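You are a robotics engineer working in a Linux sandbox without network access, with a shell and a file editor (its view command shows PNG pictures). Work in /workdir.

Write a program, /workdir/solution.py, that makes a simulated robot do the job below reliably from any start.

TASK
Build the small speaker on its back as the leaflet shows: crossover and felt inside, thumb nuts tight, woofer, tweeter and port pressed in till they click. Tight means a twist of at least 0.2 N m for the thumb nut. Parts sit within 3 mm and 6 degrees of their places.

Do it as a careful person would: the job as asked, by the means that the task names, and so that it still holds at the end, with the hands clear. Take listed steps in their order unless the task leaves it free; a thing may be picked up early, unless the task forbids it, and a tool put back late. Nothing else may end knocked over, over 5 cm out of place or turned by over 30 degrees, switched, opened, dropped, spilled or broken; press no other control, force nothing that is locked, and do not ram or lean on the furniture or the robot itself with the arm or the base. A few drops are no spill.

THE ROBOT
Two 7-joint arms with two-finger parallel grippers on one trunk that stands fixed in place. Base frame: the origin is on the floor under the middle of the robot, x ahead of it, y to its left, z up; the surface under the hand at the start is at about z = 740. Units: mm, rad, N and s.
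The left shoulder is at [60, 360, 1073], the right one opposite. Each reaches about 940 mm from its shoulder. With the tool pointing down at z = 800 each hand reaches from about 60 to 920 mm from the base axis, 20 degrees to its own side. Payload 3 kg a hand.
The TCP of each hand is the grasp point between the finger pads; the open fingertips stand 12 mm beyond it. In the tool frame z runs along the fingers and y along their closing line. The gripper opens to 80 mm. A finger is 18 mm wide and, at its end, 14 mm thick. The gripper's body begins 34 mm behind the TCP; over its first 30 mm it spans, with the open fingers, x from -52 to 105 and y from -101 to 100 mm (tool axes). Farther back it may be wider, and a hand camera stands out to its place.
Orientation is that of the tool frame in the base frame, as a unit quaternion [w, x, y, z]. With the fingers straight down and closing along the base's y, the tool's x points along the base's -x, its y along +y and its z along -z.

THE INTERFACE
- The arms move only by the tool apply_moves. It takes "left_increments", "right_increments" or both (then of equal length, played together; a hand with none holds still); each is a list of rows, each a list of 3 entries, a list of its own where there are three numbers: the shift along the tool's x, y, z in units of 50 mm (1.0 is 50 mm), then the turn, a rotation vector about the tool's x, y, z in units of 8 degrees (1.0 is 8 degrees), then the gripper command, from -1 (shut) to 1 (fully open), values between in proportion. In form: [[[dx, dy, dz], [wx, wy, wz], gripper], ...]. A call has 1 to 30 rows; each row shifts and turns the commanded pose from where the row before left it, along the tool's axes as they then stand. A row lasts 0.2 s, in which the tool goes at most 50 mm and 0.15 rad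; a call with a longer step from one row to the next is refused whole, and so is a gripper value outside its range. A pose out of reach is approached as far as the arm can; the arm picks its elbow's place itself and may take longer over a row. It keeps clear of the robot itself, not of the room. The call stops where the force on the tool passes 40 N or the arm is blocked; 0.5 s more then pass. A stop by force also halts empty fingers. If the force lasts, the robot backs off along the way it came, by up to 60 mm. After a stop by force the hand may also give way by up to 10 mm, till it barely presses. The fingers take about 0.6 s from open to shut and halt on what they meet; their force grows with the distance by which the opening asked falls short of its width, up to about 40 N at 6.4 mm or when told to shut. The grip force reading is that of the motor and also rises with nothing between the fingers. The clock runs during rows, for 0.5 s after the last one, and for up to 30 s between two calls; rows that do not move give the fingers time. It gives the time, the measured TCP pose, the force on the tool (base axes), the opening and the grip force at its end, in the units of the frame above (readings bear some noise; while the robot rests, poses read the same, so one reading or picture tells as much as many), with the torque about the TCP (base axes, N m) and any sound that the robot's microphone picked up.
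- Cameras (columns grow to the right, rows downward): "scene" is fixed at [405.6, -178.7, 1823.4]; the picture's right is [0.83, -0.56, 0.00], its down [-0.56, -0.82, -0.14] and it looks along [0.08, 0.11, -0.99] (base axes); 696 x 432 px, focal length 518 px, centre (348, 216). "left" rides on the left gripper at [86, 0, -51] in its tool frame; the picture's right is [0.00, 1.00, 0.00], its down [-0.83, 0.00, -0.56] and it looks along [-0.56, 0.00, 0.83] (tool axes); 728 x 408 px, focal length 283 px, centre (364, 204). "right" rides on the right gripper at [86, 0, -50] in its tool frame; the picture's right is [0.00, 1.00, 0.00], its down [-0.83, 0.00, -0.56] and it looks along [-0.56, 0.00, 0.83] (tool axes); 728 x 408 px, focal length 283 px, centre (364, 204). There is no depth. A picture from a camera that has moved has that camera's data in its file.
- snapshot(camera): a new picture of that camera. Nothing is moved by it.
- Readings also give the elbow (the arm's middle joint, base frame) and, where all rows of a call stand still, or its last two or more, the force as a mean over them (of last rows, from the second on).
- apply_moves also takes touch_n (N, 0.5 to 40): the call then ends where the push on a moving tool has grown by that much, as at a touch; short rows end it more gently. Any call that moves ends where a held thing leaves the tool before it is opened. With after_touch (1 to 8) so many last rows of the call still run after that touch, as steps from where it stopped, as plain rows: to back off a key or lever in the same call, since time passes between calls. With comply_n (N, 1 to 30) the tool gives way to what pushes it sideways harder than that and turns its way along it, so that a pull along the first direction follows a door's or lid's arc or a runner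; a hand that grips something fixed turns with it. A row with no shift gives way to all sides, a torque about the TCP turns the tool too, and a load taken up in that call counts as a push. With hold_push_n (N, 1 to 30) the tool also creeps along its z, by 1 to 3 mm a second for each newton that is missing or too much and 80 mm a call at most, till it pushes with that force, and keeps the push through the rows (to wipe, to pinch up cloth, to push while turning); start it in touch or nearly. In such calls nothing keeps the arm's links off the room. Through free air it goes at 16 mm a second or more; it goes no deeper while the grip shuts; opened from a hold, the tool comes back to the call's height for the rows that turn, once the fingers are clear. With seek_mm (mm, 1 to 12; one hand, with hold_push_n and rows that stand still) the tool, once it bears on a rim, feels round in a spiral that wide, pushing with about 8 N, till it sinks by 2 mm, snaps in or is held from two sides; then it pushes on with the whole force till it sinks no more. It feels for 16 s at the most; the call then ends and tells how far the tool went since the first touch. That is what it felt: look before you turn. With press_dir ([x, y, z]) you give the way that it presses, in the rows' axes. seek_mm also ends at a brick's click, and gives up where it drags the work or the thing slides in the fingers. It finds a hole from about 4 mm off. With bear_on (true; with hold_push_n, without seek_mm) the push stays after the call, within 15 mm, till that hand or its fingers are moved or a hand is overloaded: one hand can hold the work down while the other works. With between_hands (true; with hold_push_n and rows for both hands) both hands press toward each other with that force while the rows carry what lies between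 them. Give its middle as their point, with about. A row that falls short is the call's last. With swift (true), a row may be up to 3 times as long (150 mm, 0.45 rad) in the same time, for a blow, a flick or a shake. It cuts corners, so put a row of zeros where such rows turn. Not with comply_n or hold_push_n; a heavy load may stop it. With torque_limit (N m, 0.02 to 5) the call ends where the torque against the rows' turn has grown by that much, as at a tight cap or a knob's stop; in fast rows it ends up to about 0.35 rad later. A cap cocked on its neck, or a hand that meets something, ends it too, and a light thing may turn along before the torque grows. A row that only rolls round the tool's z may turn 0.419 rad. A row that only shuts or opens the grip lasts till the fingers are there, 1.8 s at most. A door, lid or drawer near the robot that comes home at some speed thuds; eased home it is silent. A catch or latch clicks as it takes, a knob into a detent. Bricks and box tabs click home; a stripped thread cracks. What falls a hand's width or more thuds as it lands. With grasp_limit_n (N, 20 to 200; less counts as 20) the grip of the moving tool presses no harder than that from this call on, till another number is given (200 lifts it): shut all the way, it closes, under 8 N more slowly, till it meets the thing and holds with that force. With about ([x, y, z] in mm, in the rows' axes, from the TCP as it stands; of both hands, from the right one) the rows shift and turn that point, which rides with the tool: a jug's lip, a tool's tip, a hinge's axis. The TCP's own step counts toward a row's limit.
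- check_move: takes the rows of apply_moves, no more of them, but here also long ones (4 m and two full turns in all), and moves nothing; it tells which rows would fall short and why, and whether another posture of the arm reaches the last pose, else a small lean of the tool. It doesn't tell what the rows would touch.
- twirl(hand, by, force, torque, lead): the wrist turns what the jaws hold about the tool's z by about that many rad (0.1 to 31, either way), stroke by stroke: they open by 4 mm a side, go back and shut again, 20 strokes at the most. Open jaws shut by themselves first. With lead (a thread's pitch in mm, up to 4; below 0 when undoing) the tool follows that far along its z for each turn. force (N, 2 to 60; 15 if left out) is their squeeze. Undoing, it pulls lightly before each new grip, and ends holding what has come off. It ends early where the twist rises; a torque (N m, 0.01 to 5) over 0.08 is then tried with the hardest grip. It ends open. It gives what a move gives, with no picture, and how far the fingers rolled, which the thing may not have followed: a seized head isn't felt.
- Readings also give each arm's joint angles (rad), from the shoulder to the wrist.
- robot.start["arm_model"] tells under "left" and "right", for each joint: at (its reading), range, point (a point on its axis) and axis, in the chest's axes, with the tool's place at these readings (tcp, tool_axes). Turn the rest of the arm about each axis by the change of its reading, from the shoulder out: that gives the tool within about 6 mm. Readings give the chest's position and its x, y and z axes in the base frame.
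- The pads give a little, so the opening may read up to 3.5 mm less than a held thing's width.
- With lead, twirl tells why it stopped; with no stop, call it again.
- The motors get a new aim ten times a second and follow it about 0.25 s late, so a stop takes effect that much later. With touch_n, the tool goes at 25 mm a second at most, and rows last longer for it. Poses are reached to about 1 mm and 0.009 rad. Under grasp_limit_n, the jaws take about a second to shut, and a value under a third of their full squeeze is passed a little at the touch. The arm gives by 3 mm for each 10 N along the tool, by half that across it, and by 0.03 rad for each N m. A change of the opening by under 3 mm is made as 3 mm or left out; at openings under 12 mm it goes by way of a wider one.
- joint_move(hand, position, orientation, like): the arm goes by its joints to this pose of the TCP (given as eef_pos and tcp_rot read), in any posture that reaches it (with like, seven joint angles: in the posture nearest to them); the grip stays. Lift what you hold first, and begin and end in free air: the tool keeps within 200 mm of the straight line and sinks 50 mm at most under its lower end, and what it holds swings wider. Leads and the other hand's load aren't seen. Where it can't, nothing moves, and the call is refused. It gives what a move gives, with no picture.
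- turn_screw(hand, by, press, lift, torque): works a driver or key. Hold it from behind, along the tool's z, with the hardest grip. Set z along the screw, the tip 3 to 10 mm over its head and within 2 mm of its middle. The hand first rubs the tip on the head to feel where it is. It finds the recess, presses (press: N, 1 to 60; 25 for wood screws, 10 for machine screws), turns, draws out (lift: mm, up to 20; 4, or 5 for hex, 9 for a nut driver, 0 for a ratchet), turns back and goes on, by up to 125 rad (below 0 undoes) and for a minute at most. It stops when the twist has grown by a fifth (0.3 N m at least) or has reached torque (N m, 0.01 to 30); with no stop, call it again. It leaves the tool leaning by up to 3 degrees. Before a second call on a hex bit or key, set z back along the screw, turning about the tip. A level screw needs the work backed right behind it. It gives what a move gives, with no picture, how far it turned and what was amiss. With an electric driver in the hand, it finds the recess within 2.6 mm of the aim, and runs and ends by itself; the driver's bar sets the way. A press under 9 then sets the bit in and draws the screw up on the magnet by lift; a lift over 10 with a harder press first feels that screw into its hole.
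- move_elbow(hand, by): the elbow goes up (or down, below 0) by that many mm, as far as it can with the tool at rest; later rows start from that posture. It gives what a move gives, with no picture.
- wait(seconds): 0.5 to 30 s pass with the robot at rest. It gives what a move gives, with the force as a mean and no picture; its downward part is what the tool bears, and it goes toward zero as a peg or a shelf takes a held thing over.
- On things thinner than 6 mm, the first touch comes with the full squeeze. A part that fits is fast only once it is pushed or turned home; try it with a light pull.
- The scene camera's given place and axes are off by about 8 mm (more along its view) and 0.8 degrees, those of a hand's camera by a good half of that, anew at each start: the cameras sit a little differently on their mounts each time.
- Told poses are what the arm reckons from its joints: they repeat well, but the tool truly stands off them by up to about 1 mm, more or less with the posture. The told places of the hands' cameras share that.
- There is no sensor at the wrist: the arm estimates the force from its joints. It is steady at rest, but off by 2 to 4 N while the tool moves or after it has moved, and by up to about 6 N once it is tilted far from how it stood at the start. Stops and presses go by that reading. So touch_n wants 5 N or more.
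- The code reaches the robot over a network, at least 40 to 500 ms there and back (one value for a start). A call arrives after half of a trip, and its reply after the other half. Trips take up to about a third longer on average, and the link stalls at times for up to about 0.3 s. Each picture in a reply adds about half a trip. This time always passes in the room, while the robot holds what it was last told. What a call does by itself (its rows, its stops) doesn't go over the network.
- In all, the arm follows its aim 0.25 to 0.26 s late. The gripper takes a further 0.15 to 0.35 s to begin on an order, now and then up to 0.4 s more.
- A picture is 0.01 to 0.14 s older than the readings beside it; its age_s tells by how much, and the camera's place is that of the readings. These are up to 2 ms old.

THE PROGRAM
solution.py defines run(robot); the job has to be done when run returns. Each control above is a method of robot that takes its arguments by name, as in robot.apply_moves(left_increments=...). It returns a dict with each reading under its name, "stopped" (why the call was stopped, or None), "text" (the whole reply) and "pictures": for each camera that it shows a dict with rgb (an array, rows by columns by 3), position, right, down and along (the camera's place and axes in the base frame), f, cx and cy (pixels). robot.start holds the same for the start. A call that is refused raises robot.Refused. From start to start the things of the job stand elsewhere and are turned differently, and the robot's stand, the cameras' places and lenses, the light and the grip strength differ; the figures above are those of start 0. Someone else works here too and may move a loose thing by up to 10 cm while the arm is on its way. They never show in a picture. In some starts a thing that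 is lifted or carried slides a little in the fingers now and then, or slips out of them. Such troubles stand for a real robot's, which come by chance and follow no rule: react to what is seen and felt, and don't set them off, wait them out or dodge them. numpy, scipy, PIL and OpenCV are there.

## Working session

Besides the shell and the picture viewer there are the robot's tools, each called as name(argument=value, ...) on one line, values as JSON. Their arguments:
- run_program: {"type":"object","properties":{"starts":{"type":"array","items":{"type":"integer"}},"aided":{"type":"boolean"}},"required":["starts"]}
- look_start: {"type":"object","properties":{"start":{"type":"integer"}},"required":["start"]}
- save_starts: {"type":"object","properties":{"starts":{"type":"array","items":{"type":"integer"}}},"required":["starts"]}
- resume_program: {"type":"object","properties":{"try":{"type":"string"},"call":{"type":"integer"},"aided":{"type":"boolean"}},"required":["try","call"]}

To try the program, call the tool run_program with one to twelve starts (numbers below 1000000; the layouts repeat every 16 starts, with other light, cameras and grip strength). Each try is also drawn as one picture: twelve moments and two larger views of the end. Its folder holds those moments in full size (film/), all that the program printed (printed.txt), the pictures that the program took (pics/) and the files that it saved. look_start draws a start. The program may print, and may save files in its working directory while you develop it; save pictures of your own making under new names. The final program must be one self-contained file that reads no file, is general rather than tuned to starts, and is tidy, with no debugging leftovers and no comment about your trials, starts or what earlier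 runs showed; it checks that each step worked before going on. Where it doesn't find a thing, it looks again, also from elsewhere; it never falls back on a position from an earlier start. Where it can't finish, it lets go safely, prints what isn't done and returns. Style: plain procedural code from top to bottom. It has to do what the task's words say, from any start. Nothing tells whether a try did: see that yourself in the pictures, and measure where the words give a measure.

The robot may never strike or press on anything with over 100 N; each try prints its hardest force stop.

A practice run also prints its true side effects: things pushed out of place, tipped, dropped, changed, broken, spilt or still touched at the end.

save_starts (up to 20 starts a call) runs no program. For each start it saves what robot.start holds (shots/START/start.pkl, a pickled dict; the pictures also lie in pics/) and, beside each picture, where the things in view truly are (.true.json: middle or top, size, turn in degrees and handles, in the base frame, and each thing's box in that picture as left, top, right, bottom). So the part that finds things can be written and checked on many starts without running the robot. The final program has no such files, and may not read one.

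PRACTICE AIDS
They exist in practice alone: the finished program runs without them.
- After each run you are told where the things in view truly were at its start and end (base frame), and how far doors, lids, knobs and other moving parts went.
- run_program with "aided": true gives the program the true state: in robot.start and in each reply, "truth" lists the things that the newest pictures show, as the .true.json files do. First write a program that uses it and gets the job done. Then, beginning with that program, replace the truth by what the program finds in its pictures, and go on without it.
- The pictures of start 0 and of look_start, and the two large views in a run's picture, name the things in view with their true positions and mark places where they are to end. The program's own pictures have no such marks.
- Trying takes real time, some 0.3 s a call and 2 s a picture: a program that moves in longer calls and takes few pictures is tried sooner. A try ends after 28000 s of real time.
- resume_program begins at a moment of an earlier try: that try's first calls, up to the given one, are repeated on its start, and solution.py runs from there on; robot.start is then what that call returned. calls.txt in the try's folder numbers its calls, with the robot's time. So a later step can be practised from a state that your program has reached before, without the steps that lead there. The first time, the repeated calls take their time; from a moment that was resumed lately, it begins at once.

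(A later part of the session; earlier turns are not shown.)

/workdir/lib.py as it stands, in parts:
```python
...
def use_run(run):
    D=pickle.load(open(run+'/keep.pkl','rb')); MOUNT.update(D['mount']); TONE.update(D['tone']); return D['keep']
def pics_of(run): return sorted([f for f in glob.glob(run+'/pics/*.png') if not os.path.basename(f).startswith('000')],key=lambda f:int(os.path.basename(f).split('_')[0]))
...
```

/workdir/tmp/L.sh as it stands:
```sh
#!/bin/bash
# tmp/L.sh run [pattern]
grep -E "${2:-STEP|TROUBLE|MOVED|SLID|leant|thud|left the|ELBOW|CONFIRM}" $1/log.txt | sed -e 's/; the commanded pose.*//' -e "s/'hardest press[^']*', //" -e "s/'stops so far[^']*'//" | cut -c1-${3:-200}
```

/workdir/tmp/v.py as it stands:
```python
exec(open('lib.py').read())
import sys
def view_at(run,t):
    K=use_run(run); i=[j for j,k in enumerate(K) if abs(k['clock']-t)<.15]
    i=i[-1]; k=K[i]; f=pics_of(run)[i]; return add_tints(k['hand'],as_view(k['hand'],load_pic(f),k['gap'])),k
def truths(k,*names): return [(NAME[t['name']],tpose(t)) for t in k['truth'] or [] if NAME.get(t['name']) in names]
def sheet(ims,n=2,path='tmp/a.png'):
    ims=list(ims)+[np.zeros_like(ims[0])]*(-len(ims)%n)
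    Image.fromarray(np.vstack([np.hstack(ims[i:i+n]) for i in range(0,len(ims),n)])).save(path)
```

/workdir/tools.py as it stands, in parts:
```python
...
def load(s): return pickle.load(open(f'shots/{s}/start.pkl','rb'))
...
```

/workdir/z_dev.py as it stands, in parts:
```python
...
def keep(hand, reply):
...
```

View /workdir/start0/pics/000_scene.png

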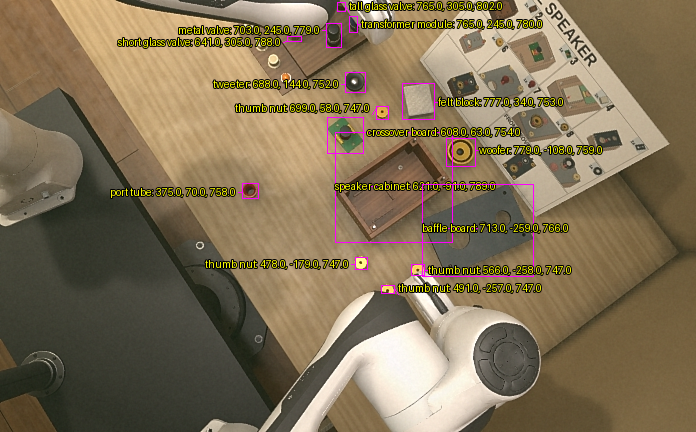

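```bash
cd /workdir && ls runs | tail -30; ls runs/026_start44; tmp/L.sh runs/026_start44 'STEP|TROUBLE|MOVED|SLID|leant|thud|left the|ELBOW|CONFIRM|tighten|picked|set in|seek|press' 170 | head -120; nproc; free -g
```

```text
010_start0
011_start0
012_start0
013_start14
014_start14
015_start14
016_start14
017_start14
018_start14
019_start14
020_start14
021_start35
021_start39
021_start44
021_start46
022_start46
023_start46
024_start35
024_start39
024_start44
024_start46
025_start46
026_start32
026_start33
026_start35
026_start36
026_start37
026_start39
026_start41
026_start44
calls.txt
film
film.png
keep.pkl
log.txt
pics
printed.txt
solution.py
trace.txt
  33.1 STEP cabinet within reach
  33.1 STEP crossover
  72.2 picked crossover right [426.4  12.3 770.   40.6   0.    0. ] err [-0.2 -0.1  0.   0.  -0.1  0.1] width 23.7 [1.4, 0.4, -0.4]
  90.2 set in 786.1910856968706 -0.19108569687057297 [-0.6, 0.6, 0.0] 
  94.6 CONFIRM crossover [0.9 0.8 0.  0.2] 
  94.6 STEP felt
 111.5 TROUBLE felt the felt is not where it was 
 141.1 STEP felt
 162.9 TROUBLE felt the felt is not where it was 
 192.0 STEP felt
 213.5 TROUBLE felt the felt is not where it was 
 243.9 STEP felt
 273.6 picked felt left [567.8  27.3 759.  -83.9   0.2   0.1] err [ 1.1  1.1  1.2 -0.1  0.1  0. ] width 65.5 [-1.0, 1.9, -0.5]
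 311.9 picked felt right [506.   49.8 768.   51.1   0.    0. ] err [ 0.3 -0.   0.6 -0.  -0.   0.1] width 55.1 [0.3, 1.0, -0.6]
 333.7 CONFIRM felt [1.4 1.2 0.  0.2] 
 333.7 STEP baffle
 350.4 picked baffle right [ 709.7 -306.2  768.    76.5    0.     0. ] err [-0.1  0.8  0.7 -0.   0.   0.2] width 60.6 [0.9, 1.2, 0.8]
 366.7 set in 825.1193740737979 -0.419374073797826 [0.6, 0.9, -0.9] 
 370.4 CONFIRM baffle [-0.  0.  0. -0.] 
 370.4 STEP thumb nut 1 on its stud
 386.7 picked nut right [ 495.8 -158.   754.5   25.     0.     0. ] err [ 0.4  0.2  1.   0.1 -0.1 -0. ] width 24.2 [0.6, 0.3, 0.6]
 402.5 set in 848.6519434987705 4.848056501229507 [-0.6, 1.2, -0.8] 
 420.2    SLID thumb nut [-0.3  0.4 -1.7 -2.7  0. ] tilt 0.0 at [ 742.3 -172.   846.8   99.8    0.2    0. ]
 420.2   seek [ 742.3 -172.   846.8   99.8    0.2    0. ] -1.851943498770538 None 
 423.1 STEP thumb nut 1 tight
 528.5   tighten 2120.0 T 0.22 swivel 0.0 match 0.64 w 23.9 [-0.4 -0.2] nut [-0.4 -0.4] foot 827.0 | baffle [660.0, -126.0] yaw -89.0 | rel -5.0
 529.8   tighten 2125.0 T 0.16 swivel 0.0 match 0.61 w 23.9 [-0.  -0.1] nut [-0.4 -0.3] foot 827.0 | baffle [660.0, -126.0] yaw -89.0 | rel -10.0
 531.1   tighten 2130.0 T 0.21 swivel 0.1 match 0.58 w 23.9 [-0.2  0.2] nut [-0.4 -0.2] foot 827.0 | baffle [660.0, -126.0] yaw -90.0 | rel -14.0
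 532.4   tighten 2135.0 T 0.32 swivel 0.1 match 0.62 w 23.9 [-0.1  0. ] nut [-0.4 -0.2] foot 827.0 | baffle [660.0, -126.0] yaw -90.0 | rel -19.0
 533.8   tighten 2140.0 T 0.35 swivel 0.1 match 0.57 w 23.9 [-0.2  0.5] nut [-0.4 -0.1] foot 827.0 | baffle [660.0, -126.0] yaw -90.0 | rel -24.0
 535.1   tighten 2145.0 T 0.24 swivel 0.0 match 0.55 w 23.9 [0.4 0.5] nut [-0.4 -0.1] foot 827.0 | baffle [660.0, -126.0] yaw -90.0 | rel -29.0
 536.4   tighten 2150.0 T 0.13 swivel 0.0 match 0.51 w 23.9 [0.4 0.9] nut [-0.4 -0.1] foot 827.0 | baffle [660.0, -126.0] yaw -90.0 | rel -35.0
 537.7   tighten 2155.0 T 0.26 swivel 0.0 match 0.54 w 23.9 [0.3 1. ] nut [-0.4 -0.1] foot 827.0 | baffle [660.0, -126.0] yaw -90.0 | rel -39.0
 539.0   tighten 2160.0 T 0.29 swivel 0.0 match 0.50 w 23.9 [0.4 1.1] nut [-0.4 -0.1] foot 827.0 | baffle [660.0, -126.0] yaw -90.0 | rel -44.0
 540.4   tighten 2165.0 T 0.48 swivel 0.4 match 0.51 w 23.9 [-0.   0.2] nut [-0.3  0.1] foot 827.0 | baffle [660.0, -126.0] yaw -90.0 | rel -49.0
 541.8   tighten 2170.0 T 0.43 swivel 0.4 match 0.44 w 23.9 [0.  0.4] nut [-0.3  0.1] foot 827.0 | baffle [660.0, -126.0] yaw -90.0 | rel -54.0
 543.2   tighten 2175.0 T 0.45 swivel 0.5 match 0.51 w 23.9 [-0.5 -0.1] nut [-0.8 -0.2] foot 827.0 | baffle [660.0, -126.0] yaw -90.0 | rel -56.0
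 546.0 STEP thumb nut 2 on its stud
 562.2 picked nut right [ 469.7 -248.3  754.5   15.     0.     0. ] err [-0.7  1.3  1.1  0.1 -0.2 -0. ] width 22.6 [-0.4, 0.0, -0.7]
 578.5 set in 848.6908411542923 5.809158845707657 [0.0, 0.2, -0.3] 
 582.6   seek [574.  -80.5 848.4  99.8  -0.5  -0. ] -0.2908411542923659 stopped in row 3 (right hand): it sank and bears again, or is held from two sides
 585.2 STEP thumb nut 2 tight
 703.0   tighten 2120.0 T 0.15 swivel 0.0 match 0.63 w 22.6 [0.8 0.8] nut [ 0.2 -0.1] foot 827.0 | baffle [659.0, -126.0] yaw -89.0 | rel 27.0
 704.4   tighten 2125.0 T 0.17 swivel 0.1 match 0.61 w 22.6 [0.9 0.8] nut [0.2 0. ] foot 827.0 | baffle [659.0, -126.0] yaw -89.0 | rel 22.0
 705.7   tighten 2130.0 T 0.22 swivel 0.1 match 0.65 w 22.6 [0.9 0.7] nut [0.2 0. ] foot 827.0 | baffle [659.0, -126.0] yaw -89.0 | rel 17.0
 707.0   tighten 2135.0 T 0.06 swivel 0.1 match 0.50 w 22.6 [0.6 0.9] nut [0.2 0. ] foot 827.0 | baffle [659.0, -126.0] yaw -89.0 | rel 12.0
 708.4   tighten 2140.0 T 0.21 swivel 0.1 match 0.56 w 22.6 [0.4 1. ] nut [0.2 0. ] foot 827.0 | baffle [659.0, -126.0] yaw -89.0 | rel 7.0
 709.7   tighten 2145.0 T 0.27 swivel 0.0 match 0.53 w 22.6 [0.5 0.8] nut [0.2 0. ] foot 827.0 | baffle [659.0, -126.0] yaw -89.0 | rel 2.0
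 711.1   tighten 2150.0 T 0.28 swivel 0.0 match 0.52 w 22.6 [0.4 0.6] nut [0.2 0. ] foot 827.0 | baffle [659.0, -126.0] yaw -89.0 | rel -3.0
 712.4   tighten 2155.0 T 0.21 swivel 0.0 match 0.54 w 22.6 [0.7 0.6] nut [ 0.2 -0.1] foot 827.0 | baffle [659.0, -126.0] yaw -89.0 | rel -8.0
 713.8   tighten 2160.0 T 0.41 swivel 0.0 match 0.54 w 22.6 [0.9 0.6] nut [ 0.2 -0.1] foot 827.0 | baffle [659.0, -126.0] yaw -89.0 | rel -13.0
 715.2   tighten 2165.0 T 0.32 swivel 0.1 match 0.53 w 22.6 [1.1 0.7] nut [ 0.2 -0.1] foot 827.0 | baffle [659.0, -126.0] yaw -89.0 | rel -18.0
 716.5   tighten 2170.0 T 0.36 swivel 0.0 match 0.60 w 22.6 [0.7 0.6] nut [0.2 0. ] foot 827.0 | baffle [659.0, -126.0] yaw -89.0 | rel -23.0
 717.9   tighten 2175.0 T 0.41 swivel 0.0 match 0.55 w 22.6 [0.6 0.5] nut [0.3 0. ] foot 827.0 | baffle [659.0, -126.0] yaw -89.0 | rel -28.0
 719.2   tighten 2180.0 T 0.34 swivel 0.0 match 0.55 w 22.6 [0.9 0.6] nut [0.3 0. ] foot 827.0 | baffle [659.0, -126.0] yaw -89.0 | rel -33.0
 720.5   tighten 2185.0 T 0.51 swivel 0.3 match 0.60 w 22.6 [1.1 1.3] nut [0.3 0. ] foot 827.0 | baffle [659.0, -126.0] yaw -89.0 | rel -37.0
 721.9   tighten 2190.0 T 0.48 swivel 0.3 match 0.54 w 22.6 [1.1 1.4] nut [0.3 0. ] foot 827.0 | baffle [659.0, -126.0] yaw -89.0 | rel -41.0
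 723.2   tighten 2195.0 T 0.73 swivel 0.3 match 0.62 w 22.6 [1.3 1.2] nut [ 0.3 -0.1] foot 827.0 | baffle [659.0, -126.0] yaw -89.0 | rel -45.0
 726.1 STEP thumb nut 3 on its stud
 741.6    SLID thumb nut [  45.7    5.1    0.1 -235.     0. ] tilt 0.0 at [ 577.8 -309.2  754.5    5.2   -0.1    0.1]
 741.6 picked nut right [ 578.1 -308.9  754.5    5.     0.     0. ] err [-0.3 -0.3  0.   0.2 -0.1  0.1] width 22.6 [-0.9, 0.9, -0.3]
 741.6    SLID thumb nut [-45.7  -5.1  -0.1 235.    0. ] tilt 0.0 at [ 577.8 -309.2  754.5    5.2   -0.1    0.1]
 741.6    SLID thumb nut [  45.7    5.1    0.1 -235.     0. ] tilt 0.0 at [ 577.8 -309.2  754.5    5.2   -0.1    0.1]
 744.3    SLID thumb nut [-44.6  -5.3  -0.3 235.    0. ] tilt 0.0 at [ 577.9 -308.9  900.3    5.2   -0.2    0.1]
 748.3    MOVED thumb nut [575. -81. 834.] -> [ 742. -172.  834.] yaw -135.0 -146.0 tilt 0 hands [ 430.1  379.7 1050. ] [ 663.4 -145.4  990. ]
 748.3    MOVED thumb nut [ 578. -309.  893.] -> [575. -81. 834.] yaw 71.0 -135.0 tilt 0 hands [ 430.1  379.7 1050. ] [ 663.4 -145.4  990. ]
 752.4    MOVED thumb nut [ 663. -145.  983.] -> [ 742. -172.  834.] yaw 166.0 -146.0 tilt 0 hands [ 429.8  379.8 1050.1] [740.9 -78.2 901.4]
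 758.3 set in 847.9496680264192 -0.6496680264192491 [-0.3, -0.2, -1.8] 
 760.7 STEP thumb nut 3 tight
 868.7   tighten 2120.0 T 0.39 swivel 0.0 match 0.61 w 22.6 [0.7 0.4] nut [-0.4 -0.5] foot 827.0 | baffle [659.0, -125.0] yaw -90.0 | rel -63.0
 870.0   tighten 2125.0 T 0.34 swivel 0.0 match 0.61 w 22.6 [0.6 0.4] nut [-0.4 -0.5] foot 827.0 | baffle [659.0, -125.0] yaw -90.0 | rel -68.0
 871.4   tighten 2130.0 T 0.35 swivel 0.0 match 0.58 w 22.6 [0.6 0.6] nut [-0.4 -0.5] foot 827.0 | baffle [659.0, -125.0] yaw -90.0 | rel -73.0
 872.8   tighten 2135.0 T 0.24 swivel 0.0 match 0.61 w 22.6 [0.4 0.5] nut [-0.4 -0.5] foot 827.0 | baffle [659.0, -125.0] yaw -90.0 | rel -78.0
 874.1   tighten 2140.0 T 0.31 swivel 0.0 match 0.55 w 22.6 [0.4 0.6] nut [-0.4 -0.5] foot 827.0 | baffle [659.0, -125.0] yaw -90.0 | rel -83.0
 875.4   tighten 2145.0 T 0.15 swivel 0.0 match 0.51 w 22.6 [0.3 0.6] nut [-0.5 -0.5] foot 827.0 | baffle [659.0, -125.0] yaw -90.0 | rel -88.0
 876.8   tighten 2150.0 T 0.26 swivel 0.1 match 0.51 w 22.6 [0.3 0.6] nut [-0.5 -0.5] foot 827.0 | baffle [659.0, -125.0] yaw -90.0 | rel -93.0
 878.1   tighten 2155.0 T 0.16 swivel 0.1 match 0.46 w 22.6 [0.4 0.6] nut [-0.5 -0.5] foot 827.0 | baffle [659.0, -125.0] yaw -90.0 | rel -98.0
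 879.5   tighten 2160.0 T 0.03 swivel 0.0 match 0.45 w 22.6 [0.2 0.6] nut [-0.5 -0.5] foot 827.0 | baffle [659.0, -125.0] yaw -90.0 | rel -103.0
 880.8   tighten 2165.0 T 0.25 swivel 0.0 match 0.36 w 22.6 [-0.3  0.8] nut [-0.5 -0.5] foot 827.0 | baffle [659.0, -125.0] yaw -90.0 | rel -108.0
 882.2   tighten 2170.0 T 0.09 swivel 0.0 match 0.36 w 22.6 [-0.4  1.1] nut [-0.5 -0.4] foot 827.0 | baffle [659.0, -125.0] yaw -90.0 | rel -113.0
 883.5   tighten 2175.0 T 0.36 swivel 0.5 match 0.33 w 22.6 [0.1 0.3] nut [-0.5 -0.4] foot 827.0 | baffle [659.0, -125.0] yaw -90.0 | rel -118.0
 884.8   tighten 2180.0 T 0.42 swivel 0.3 match 0.48 w 22.6 [0.  0.7] nut [-0.5 -0.4] foot 827.0 | baffle [659.0, -125.0] yaw -90.0 | rel -122.0
 886.2   tighten 2185.0 T 0.32 swivel 0.4 match 0.45 w 22.6 [0.1 0.6] nut [-0.6 -0.4] foot 827.0 | baffle [659.0, -125.0] yaw -90.0 | rel -127.0
 887.5   tighten 2190.0 T 0.62 swivel 0.2 match 0.52 w 22.6 [0.2 0.4] nut [-0.6 -0.4] foot 827.0 | baffle [659.0, -125.0] yaw -90.0 | rel -131.0
 890.6 STEP thumb nut 4 on its stud
 907.2 picked nut right [ 532.7 -308.   754.5    5.     0.     0. ] err [-0.2  0.2  0.3  0.   0.1  0.1] width 23.7 [-0.3, 1.9, -1.2]
 914.3    MOVED thumb nut [ 532. -308.  893.] -> [575. -79. 834.] yaw -163.0 -135.0 tilt 0 hands [ 430.1  379.9 1049.9] [ 662.2 -145.4  990.4]
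 918.4    MOVED thumb nut [ 662. -145.  983.] -> [575. -79. 834.] yaw -69.0 -135.0 tilt 0 hands [ 429.9  379.9 1050. ] [ 575.6 -173.2  899.8]
 925.2 set in 848.0538838746502 4.846116125349795 [-0.7, -0.5, -0.8] 
 932.9    SLID thumb nut [ 0.5  0.2 -0.5  9.4 -1. ] tilt 0.0 at [ 570.9 -177.   847.3   95.7    0.6    0. ]
 932.9    MOVED thumb nut [575. -79. 834.] -> [569. -83. 834.] yaw -135.0 -134.0 tilt 0 hands [ 430.   379.9 1050. ] [ 570.9 -177.   847.3]
 932.9   seek [ 570.9 -177.   847.3   95.7    0.6    0. ] -0.7538838746502279 stopped in row 3 (right hand): it sank and bears again, or is held from two sides
 935.5 STEP thumb nut 4 tight
1037.3   tighten 2120.0 T 0.15 swivel 0.0 match 0.57 w 22.6 [1.  0.4] nut [-0.1 -0.1] foot 827.0 | baffle [654.0, -127.0] yaw -89.0 | rel 72.0
1038.7   tighten 2125.0 T 0.20 swivel 0.1 match 0.57 w 22.6 [1.1 0.7] nut [-0.1 -0.1] foot 827.0 | baffle [654.0, -127.0] yaw -89.0 | rel 67.0
1040.0   tighten 2130.0 T -0.05 swivel 0.0 match 0.59 w 22.6 [ 1.5 -0.4] nut [-0.2 -0.1] foot 827.0 | baffle [654.0, -127.0] yaw -89.0 | rel 61.0
1041.4   tighten 2135.0 T 0.11 swivel 0.0 match 0.55 w 22.6 [ 1.8 -0.4] nut [-0.2 -0.1] foot 827.0 | baffle [654.0, -127.0] yaw -89.0 | rel 56.0
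1042.8   tighten 2140.0 T 0.12 swivel 0.0 match 0.58 w 22.6 [ 1.7 -0.5] nut [-0.2 -0.1] foot 827.0 | baffle [654.0, -127.0] yaw -89.0 | rel 52.0
1044.1   tighten 2145.0 T 0.34 swivel 0.0 match 0.49 w 22.6 [ 1.2 -0.5] nut [-0.3 -0.1] foot 827.0 | baffle [654.0, -127.0] yaw -89.0 | rel 47.0
1045.5   tighten 2150.0 T 0.04 swivel 0.1 match 0.49 w 22.6 [-0.2 -0.5] nut [-0.3 -0.1] foot 827.0 | baffle [654.0, -127.0] yaw -89.0 | rel 42.0
1046.8   tighten 2155.0 T 0.01 swivel 0.1 match 0.55 w 22.6 [ 0.9 -0.6] nut [-0.4 -0.1] foot 827.0 | baffle [654.0, -127.0] yaw -89.0 | rel 36.0
1048.2   tighten 2160.0 T 0.12 swivel 0.4 match 0.56 w 22.6 [-0.2 -0.5] nut [-0.4  0. ] foot 827.0 | baffle [654.0, -127.0] yaw -89.0 | rel 32.0
1049.7   tighten 2165.0 T 0.28 swivel 0.4 match 0.55 w 22.6 [ 1.1 -0.4] nut [-0.5  0. ] foot 827.0 | baffle [654.0, -127.0] yaw -89.0 | rel 27.0
1051.0   tighten 2170.0 T 0.21 swivel 0.7 match 0.60 w 22.6 [ 0.7 -0.1] nut [-0.5  0.1] foot 827.0 | baffle [654.0, -127.0] yaw -89.0 | rel 22.0
1052.3   tighten 2175.0 T 0.36 swivel 0.8 match 0.51 w 22.6 [0.2 1. ] nut [-0.5  0.1] foot 827.0 | baffle [654.0, -127.0] yaw -89.0 | rel 17.0
1053.6   tighten 2180.0 T 0.29 swivel 0.5 match 0.59 w 22.6 [0.4 1. ] nut [-0.5  0.1] foot 827.0 | baffle [654.0, -127.0] yaw -89.0 | rel 12.0
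1055.0   tighten 2185.0 T 0.32 swivel 0.5 match 0.60 w 22.6 [-0.1  1.2] nut [-0.5  0.1] foot 827.0 | baffle [654.0, -127.0] yaw -89.0 | rel 7.0
1056.3   tighten 2190.0 T 0.37 swivel 0.5 match 0.65 w 22.6 [-0.4  1.2] nut [-0.5  0.2] foot 827.0 | baffle [654.0, -127.0] yaw -89.0 | rel 3.0
1057.6   tighten 2195.0 T 0.60 swivel 0.0 match 0.53 w 22.6 [0.5 1. ] nut [-0.6  0.2] foot 827.0 | baffle [654.0, -127.0] yaw -89.0 | rel -2.0
1058.9   tighten 2200.0 T 0.47 swivel 0.0 match 0.52 w 22.6 [0.4 1. ] nut [-0.6  0.3] foot 827.0 | baffle [654.0, -127.0] yaw -89.0 | rel -6.0
1061.7 STEP port
1064.8    ELBOW [-6.1, -415.0, 1388.0] [ 439.6 -320.4 1038.6    0.3    0.6    0.2]
1082.1 picked port left [771.7  21.7 776.2   6.4   2.6   0.2] err [ 0.1 -0.6 -0.1  0.3 -0.   0. ] width 29.4 [-0.6, 4.3, -0.8]
1119.0 picked port right [505.4  49.5 782.   45.    0.    0. ] err [-0.1  0.2 -0.6  0.  -0.2  0.2] width 29.4 [0.2, 0.9, -1.4]
1133.9 set in 841.0695858092045 0.7304141907955 [0.0, 0.9, 0.3] 
1136.2 press 20 [ 666.  -126.9  840.5    1.6    0.5   -0.2] [-6.9, -2.6, 18.9] ['heard: snap'] 
1141.0 CONFIRM port [0.1 0.  0.  0. ] 
1141.0 STEP woofer
1155.4 picked woofer right [688.   94.4 784.   40.    0.    0. ] err [-0.4 -0.4 -1.2 -0.1 -0.4 -0.2] width 57.2 [1.4, 0.9, -1.1]
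1170.3 set in 840.304226010007 0.9957739899929265 [0.0, -0.3, 0.3] 
2
               total        used        free      shared  buff/cache   available
Mem:               3           0           3           0           0           3
Swap:              0           0           0
```

```bash
cd /workdir && grep -h "CONFIRM" runs/02[1-6]*/log.txt | awk '{print $3,$4,$5,$6,$7,$8}' | sort | head -50; grep -h "left the" runs/026*/trace.txt | head -3 | cut -c1-700; grep -h "as was asked" runs/026*/trace.txt | head -1 | cut -c1-500; for r in runs/02[1-6]*; do python - <<EOF
import pickle
try:
    K=pickle.load(open('$r/keep.pkl','rb'))['keep']
    z=[(round(k['clock']),t['centre'][2],t.get('tilt')) for k in K for t in (k['truth'] or []) if t['name']=='felt block' and 'felt' in k['fitted']]
    print('$r',z[:1])
except Exception as e: print('$r',e)
EOF
done
```

```text
baffle [ 0. -0. 0. -0.]
baffle [ 0. -0. 0. 0.]
baffle [ 0. -0. 0. 0.]
baffle [ 0. -0. 0. 0.]
baffle [ 0. 0. 0. -0.]
baffle [-0. -0. 0. -0.] 
baffle [-0. -0. 0. -0.] 
baffle [-0. 0. 0. -0.] 
crossover [ 0.3 -0.2 0. 0.1]
crossover [-1. -0.3 0. -0.3] 
crossover [0. 0. 0. 0.1] 
crossover [0.1 0.5 0. 0.2] 
crossover [0.2 0.5 0. 0.1] 
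crossover [0.3 0.6 0. 0. ]
crossover [0.4 0.8 0. 1.4] 
crossover [0.7 0.7 0. 0.4] 
crossover [0.8 0.7 0. 0.2] 
crossover [0.9 0.8 0. 0.2] 
felt [-0. -0.5 0. 0.5] 
felt [-0.1 0.7 0. 0.1] 
felt [-1.5 0.2 0. -0. ]
felt [-1.7 0.2 0. 0.5] 
felt [-1.9 0.7 0. 0.2] 
felt [0.1 0.3 0. 0.1] 
felt [1.2 0.9 0. 0.4] 
felt [1.3 0.3 0. 0. ]
felt [1.4 1.2 0. 0.2] 
port [ 0.1 -0. 0. 0.
port [ 0.2 -0.1 0. -0.
port [0.1 0. 0. 0. ]
tweeter [0.5 0.1 0. 0. ]
woofer [-0.4 0. 0. -0. ]
woofer [-1.8 0.3 0. -0. ]
  63.8 left 7 {} [608.   63.3 843.  -52.   -0.1   0.1] F [1.9, 0.7, -1.5] T [-0.21, 0.25, 0.09] w 0.0 25.8 elb [296.0, 306.9, 1293.0] [0.073, 0.595, 0.44, 1.922, -0.375, 0.707, -0.168] stopped in row 5 (left hand): the held thing left the tool; the commanded pose is now the measured one ['stopped in row 5 (left hand): the held thing left the tool; the commanded pose is now the measured one']
 206.5 right 7 {} [561.9  -5.9 949.9  12.6  -0.    0.1] F [0.0, 0.9, 2.8] T [-0.04, -0.02, -0.27] w 0.0 26.7 elb [213.8, -263.0, 1343.9] [0.513, 0.335, 0.108, 1.948, -0.045, 0.86, 0.422] stopped in row 5 (right hand): the held thing left the tool; the commanded pose is now the measured one ['heard: thud', 'stopped in row 5 (right hand): the held thing left the tool; the commanded pose is now the measured one']
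  95.4 right 7 {} [513.7  99.  901.9   4.9   0.2   0.1] F [1.3, 0.8, -1.4] T [0.02, 0.02, -0.1] w 0.0 23.6 elb [217.0, -205.0, 1313.0] [0.77, 0.489, 0.023, 1.841, -0.016, 0.806, 0.716] stopped in row 7 (right hand): the held thing left the tool; the commanded pose is now the measured one ['heard: thud', 'stopped in row 7 (right hand): the held thing left the tool; the commanded pose is now the measured one']
 179.2 left 30 {'touch_n': 6} [520.8  94.9 768.2 -35.5   8.2  -5.7] F [1.0, 0.3, 2.2] T [0.11, 0.11, 0.24] w 23.4 34.3 elb [280.1, 285.1, 1302.9] [0.271, 0.538, 0.173, 2.334, -0.464, 0.119, 0.248] stopped in row 30 (left hand): the force on the tool changed by as much as was asked; the commanded pose now lies on the row's line, as far along as the tool got ["stopped in row 30 (left hand): the force on the tool changed by as much as was asked; the commanded pose now lies on the row's line, as far
runs/021_start35 [Errno 2] No such file or directory: 'runs/021_start35/keep.pkl'
runs/021_start39 [Errno 2] No such file or directory: 'runs/021_start39/keep.pkl'
runs/021_start44 [Errno 2] No such file or directory: 'runs/021_start44/keep.pkl'
runs/021_start46 [Errno 2] No such file or directory: 'runs/021_start46/keep.pkl'
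runs/022_start46 [(157, 765.0, 0)]
runs/023_start46 [Errno 2] No such file or directory: 'runs/023_start46/keep.pkl'
runs/024_start35 []
runs/024_start39 []
runs/024_start44 [(156, 765.0, 0)]
runs/024_start46 [(148, 765.0, 0)]
runs/025_start46 [Errno 2] No such file or directory: 'runs/025_start46/keep.pkl'
runs/026_start32 [(363, 765.0, 0)]
runs/026_start33 [(151, 765.0, 0)]
runs/026_start35 [(352, 769.0, 7)]
runs/026_start36 [(260, 765.0, 0)]
runs/026_start37 []
runs/026_start39 [(385, 765.0, 0)]
runs/026_start41 [(299, 765.0, 0)]
runs/026_start44 [(334, 765.0, 0)]
```

```bash
cd /workdir && tmp/L.sh runs/026_start35 'felt|STEP|TROUBLE' 200 | tail -22; cat > tmp/t1.py <<'EOF'
exec(open('tmp/v.py').read())
ims=[]
for run,t in (('runs/026_start35',352),('runs/026_start44',334),('runs/026_start33',151),('runs/026_start32',363)):
    K=use_run(run); k=[k for k in K if 'felt' in k['fitted']][0]
    i=[j for j,kk in enumerate(K) if kk is k][0]
    im=np.array(Image.open(pics_of(run)[i]).convert('RGB'))
    ims.append(cv2.resize(im[60:330,200:530],None,fx=2,fy=2,interpolation=cv2.INTER_CUBIC))
    print(run,[(t['name'],t['centre'],t['yaw'],t['tilt']) for t in k['truth'] if t['name'] in('felt block','speaker cabinet')])
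sheet(ims)
EOF
python tmp/t1.py
```

```text
 200.9 stock felt [493. -26. 740. 120.] 0.80 [ 2. -1.  0. -2.] tilt 0
 200.9 STEP crossover
 244.2 STEP felt
 253.2 find felt [490.8 -25.4 740.  121.7] from guess [-2.2  0.6  0.   1.7] score 0.31 match 0.90 err [-0.2 -0.4  0.  -0.3] tilt 0
 258.0 picked felt right [490.8 -25.4 768.   31.7   0.    0. ] err [-0.3  0.8 -0.7  0.1  0.   0. ] width 55.2 [-1.3, -1.5, -0.5]
 258.0 in hand felt [490.4 -24.3 740.  121.8] match 0.91 err [ 0.4 -0.3  0.  -0.2] tilt 0
 263.1 in hand felt [ 668.5 -139.5  961.7   73.4] match 0.92 err [ 0.5 -0.5 -0.3  0.4] tilt 0
 268.3 in hand felt [ 730.1 -157.1  851.6   73.4] match 0.94 err [ 1.1 -1.1 -0.4 -0.6] tilt 0
 268.3 TROUBLE felt the cabinet is not where it was 
 282.2 put down felt [490.  -25.  768.   31.7   0.    0. ] z 767.3 [0.3, -2.1, -1.3]
 311.6 stock felt [490. -26. 740. 120.] 0.80 [ 0. -1.  0. -2.] tilt 0
 311.6 STEP felt
 327.0 find felt [489.4 -25.8 740.  121.4] from guess [-0.6  0.2  0.   1.4] score 0.33 match 0.88 err [-0.6 -0.8  0.  -0.6] tilt 0
 331.8 picked felt right [489.4 -25.8 768.   31.4   0.    0. ] err [ 0.3  0.7 -0.9  0.   0.   0. ] width 55.2 [-1.3, -2.2, -0.3]
 331.8 in hand felt [490.1 -24.7 740.  121.6] match 0.92 err [ 0.1  0.3  0.  -0.4] tilt 0
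 336.9 in hand felt [ 670.4 -138.5  962.3   73.7] match 0.88 err [ 0.4 -0.5  0.3 -0.3] tilt 0
 342.3 in hand felt [ 730.4 -157.9  851.9   73.4] match 0.92 err [ 0.4 -0.9 -0.1  0.4] tilt 0
 351.6 TROUBLE felt the cabinet is not where it was 
 378.6 STEP felt
 378.6 TROUBLE felt the felt was not found 
 411.5 STEP felt
 411.5 TROUBLE felt the felt was not found 
runs/026_start35 [('speaker cabinet', [681.0, -143.0, 789.0], 74.0, 0), ('felt block', [725.0, -156.0, 769.0], -107.0, 7)]
runs/026_start44 [('speaker cabinet', [667.0, -125.0, 789.0], -90.0, 0), ('felt block', [618.0, -124.0, 765.0], -90.0, 0)]
runs/026_start33 [('speaker cabinet', [728.0, -220.0, 789.0], -91.0, 0), ('felt block', [679.0, -220.0, 765.0], -91.0, 0)]
runs/026_start32 [('speaker cabinet', [622.0, -91.0, 789.0], -89.0, 0), ('felt block', [571.0, -92.0, 765.0], -89.0, 0)]
```

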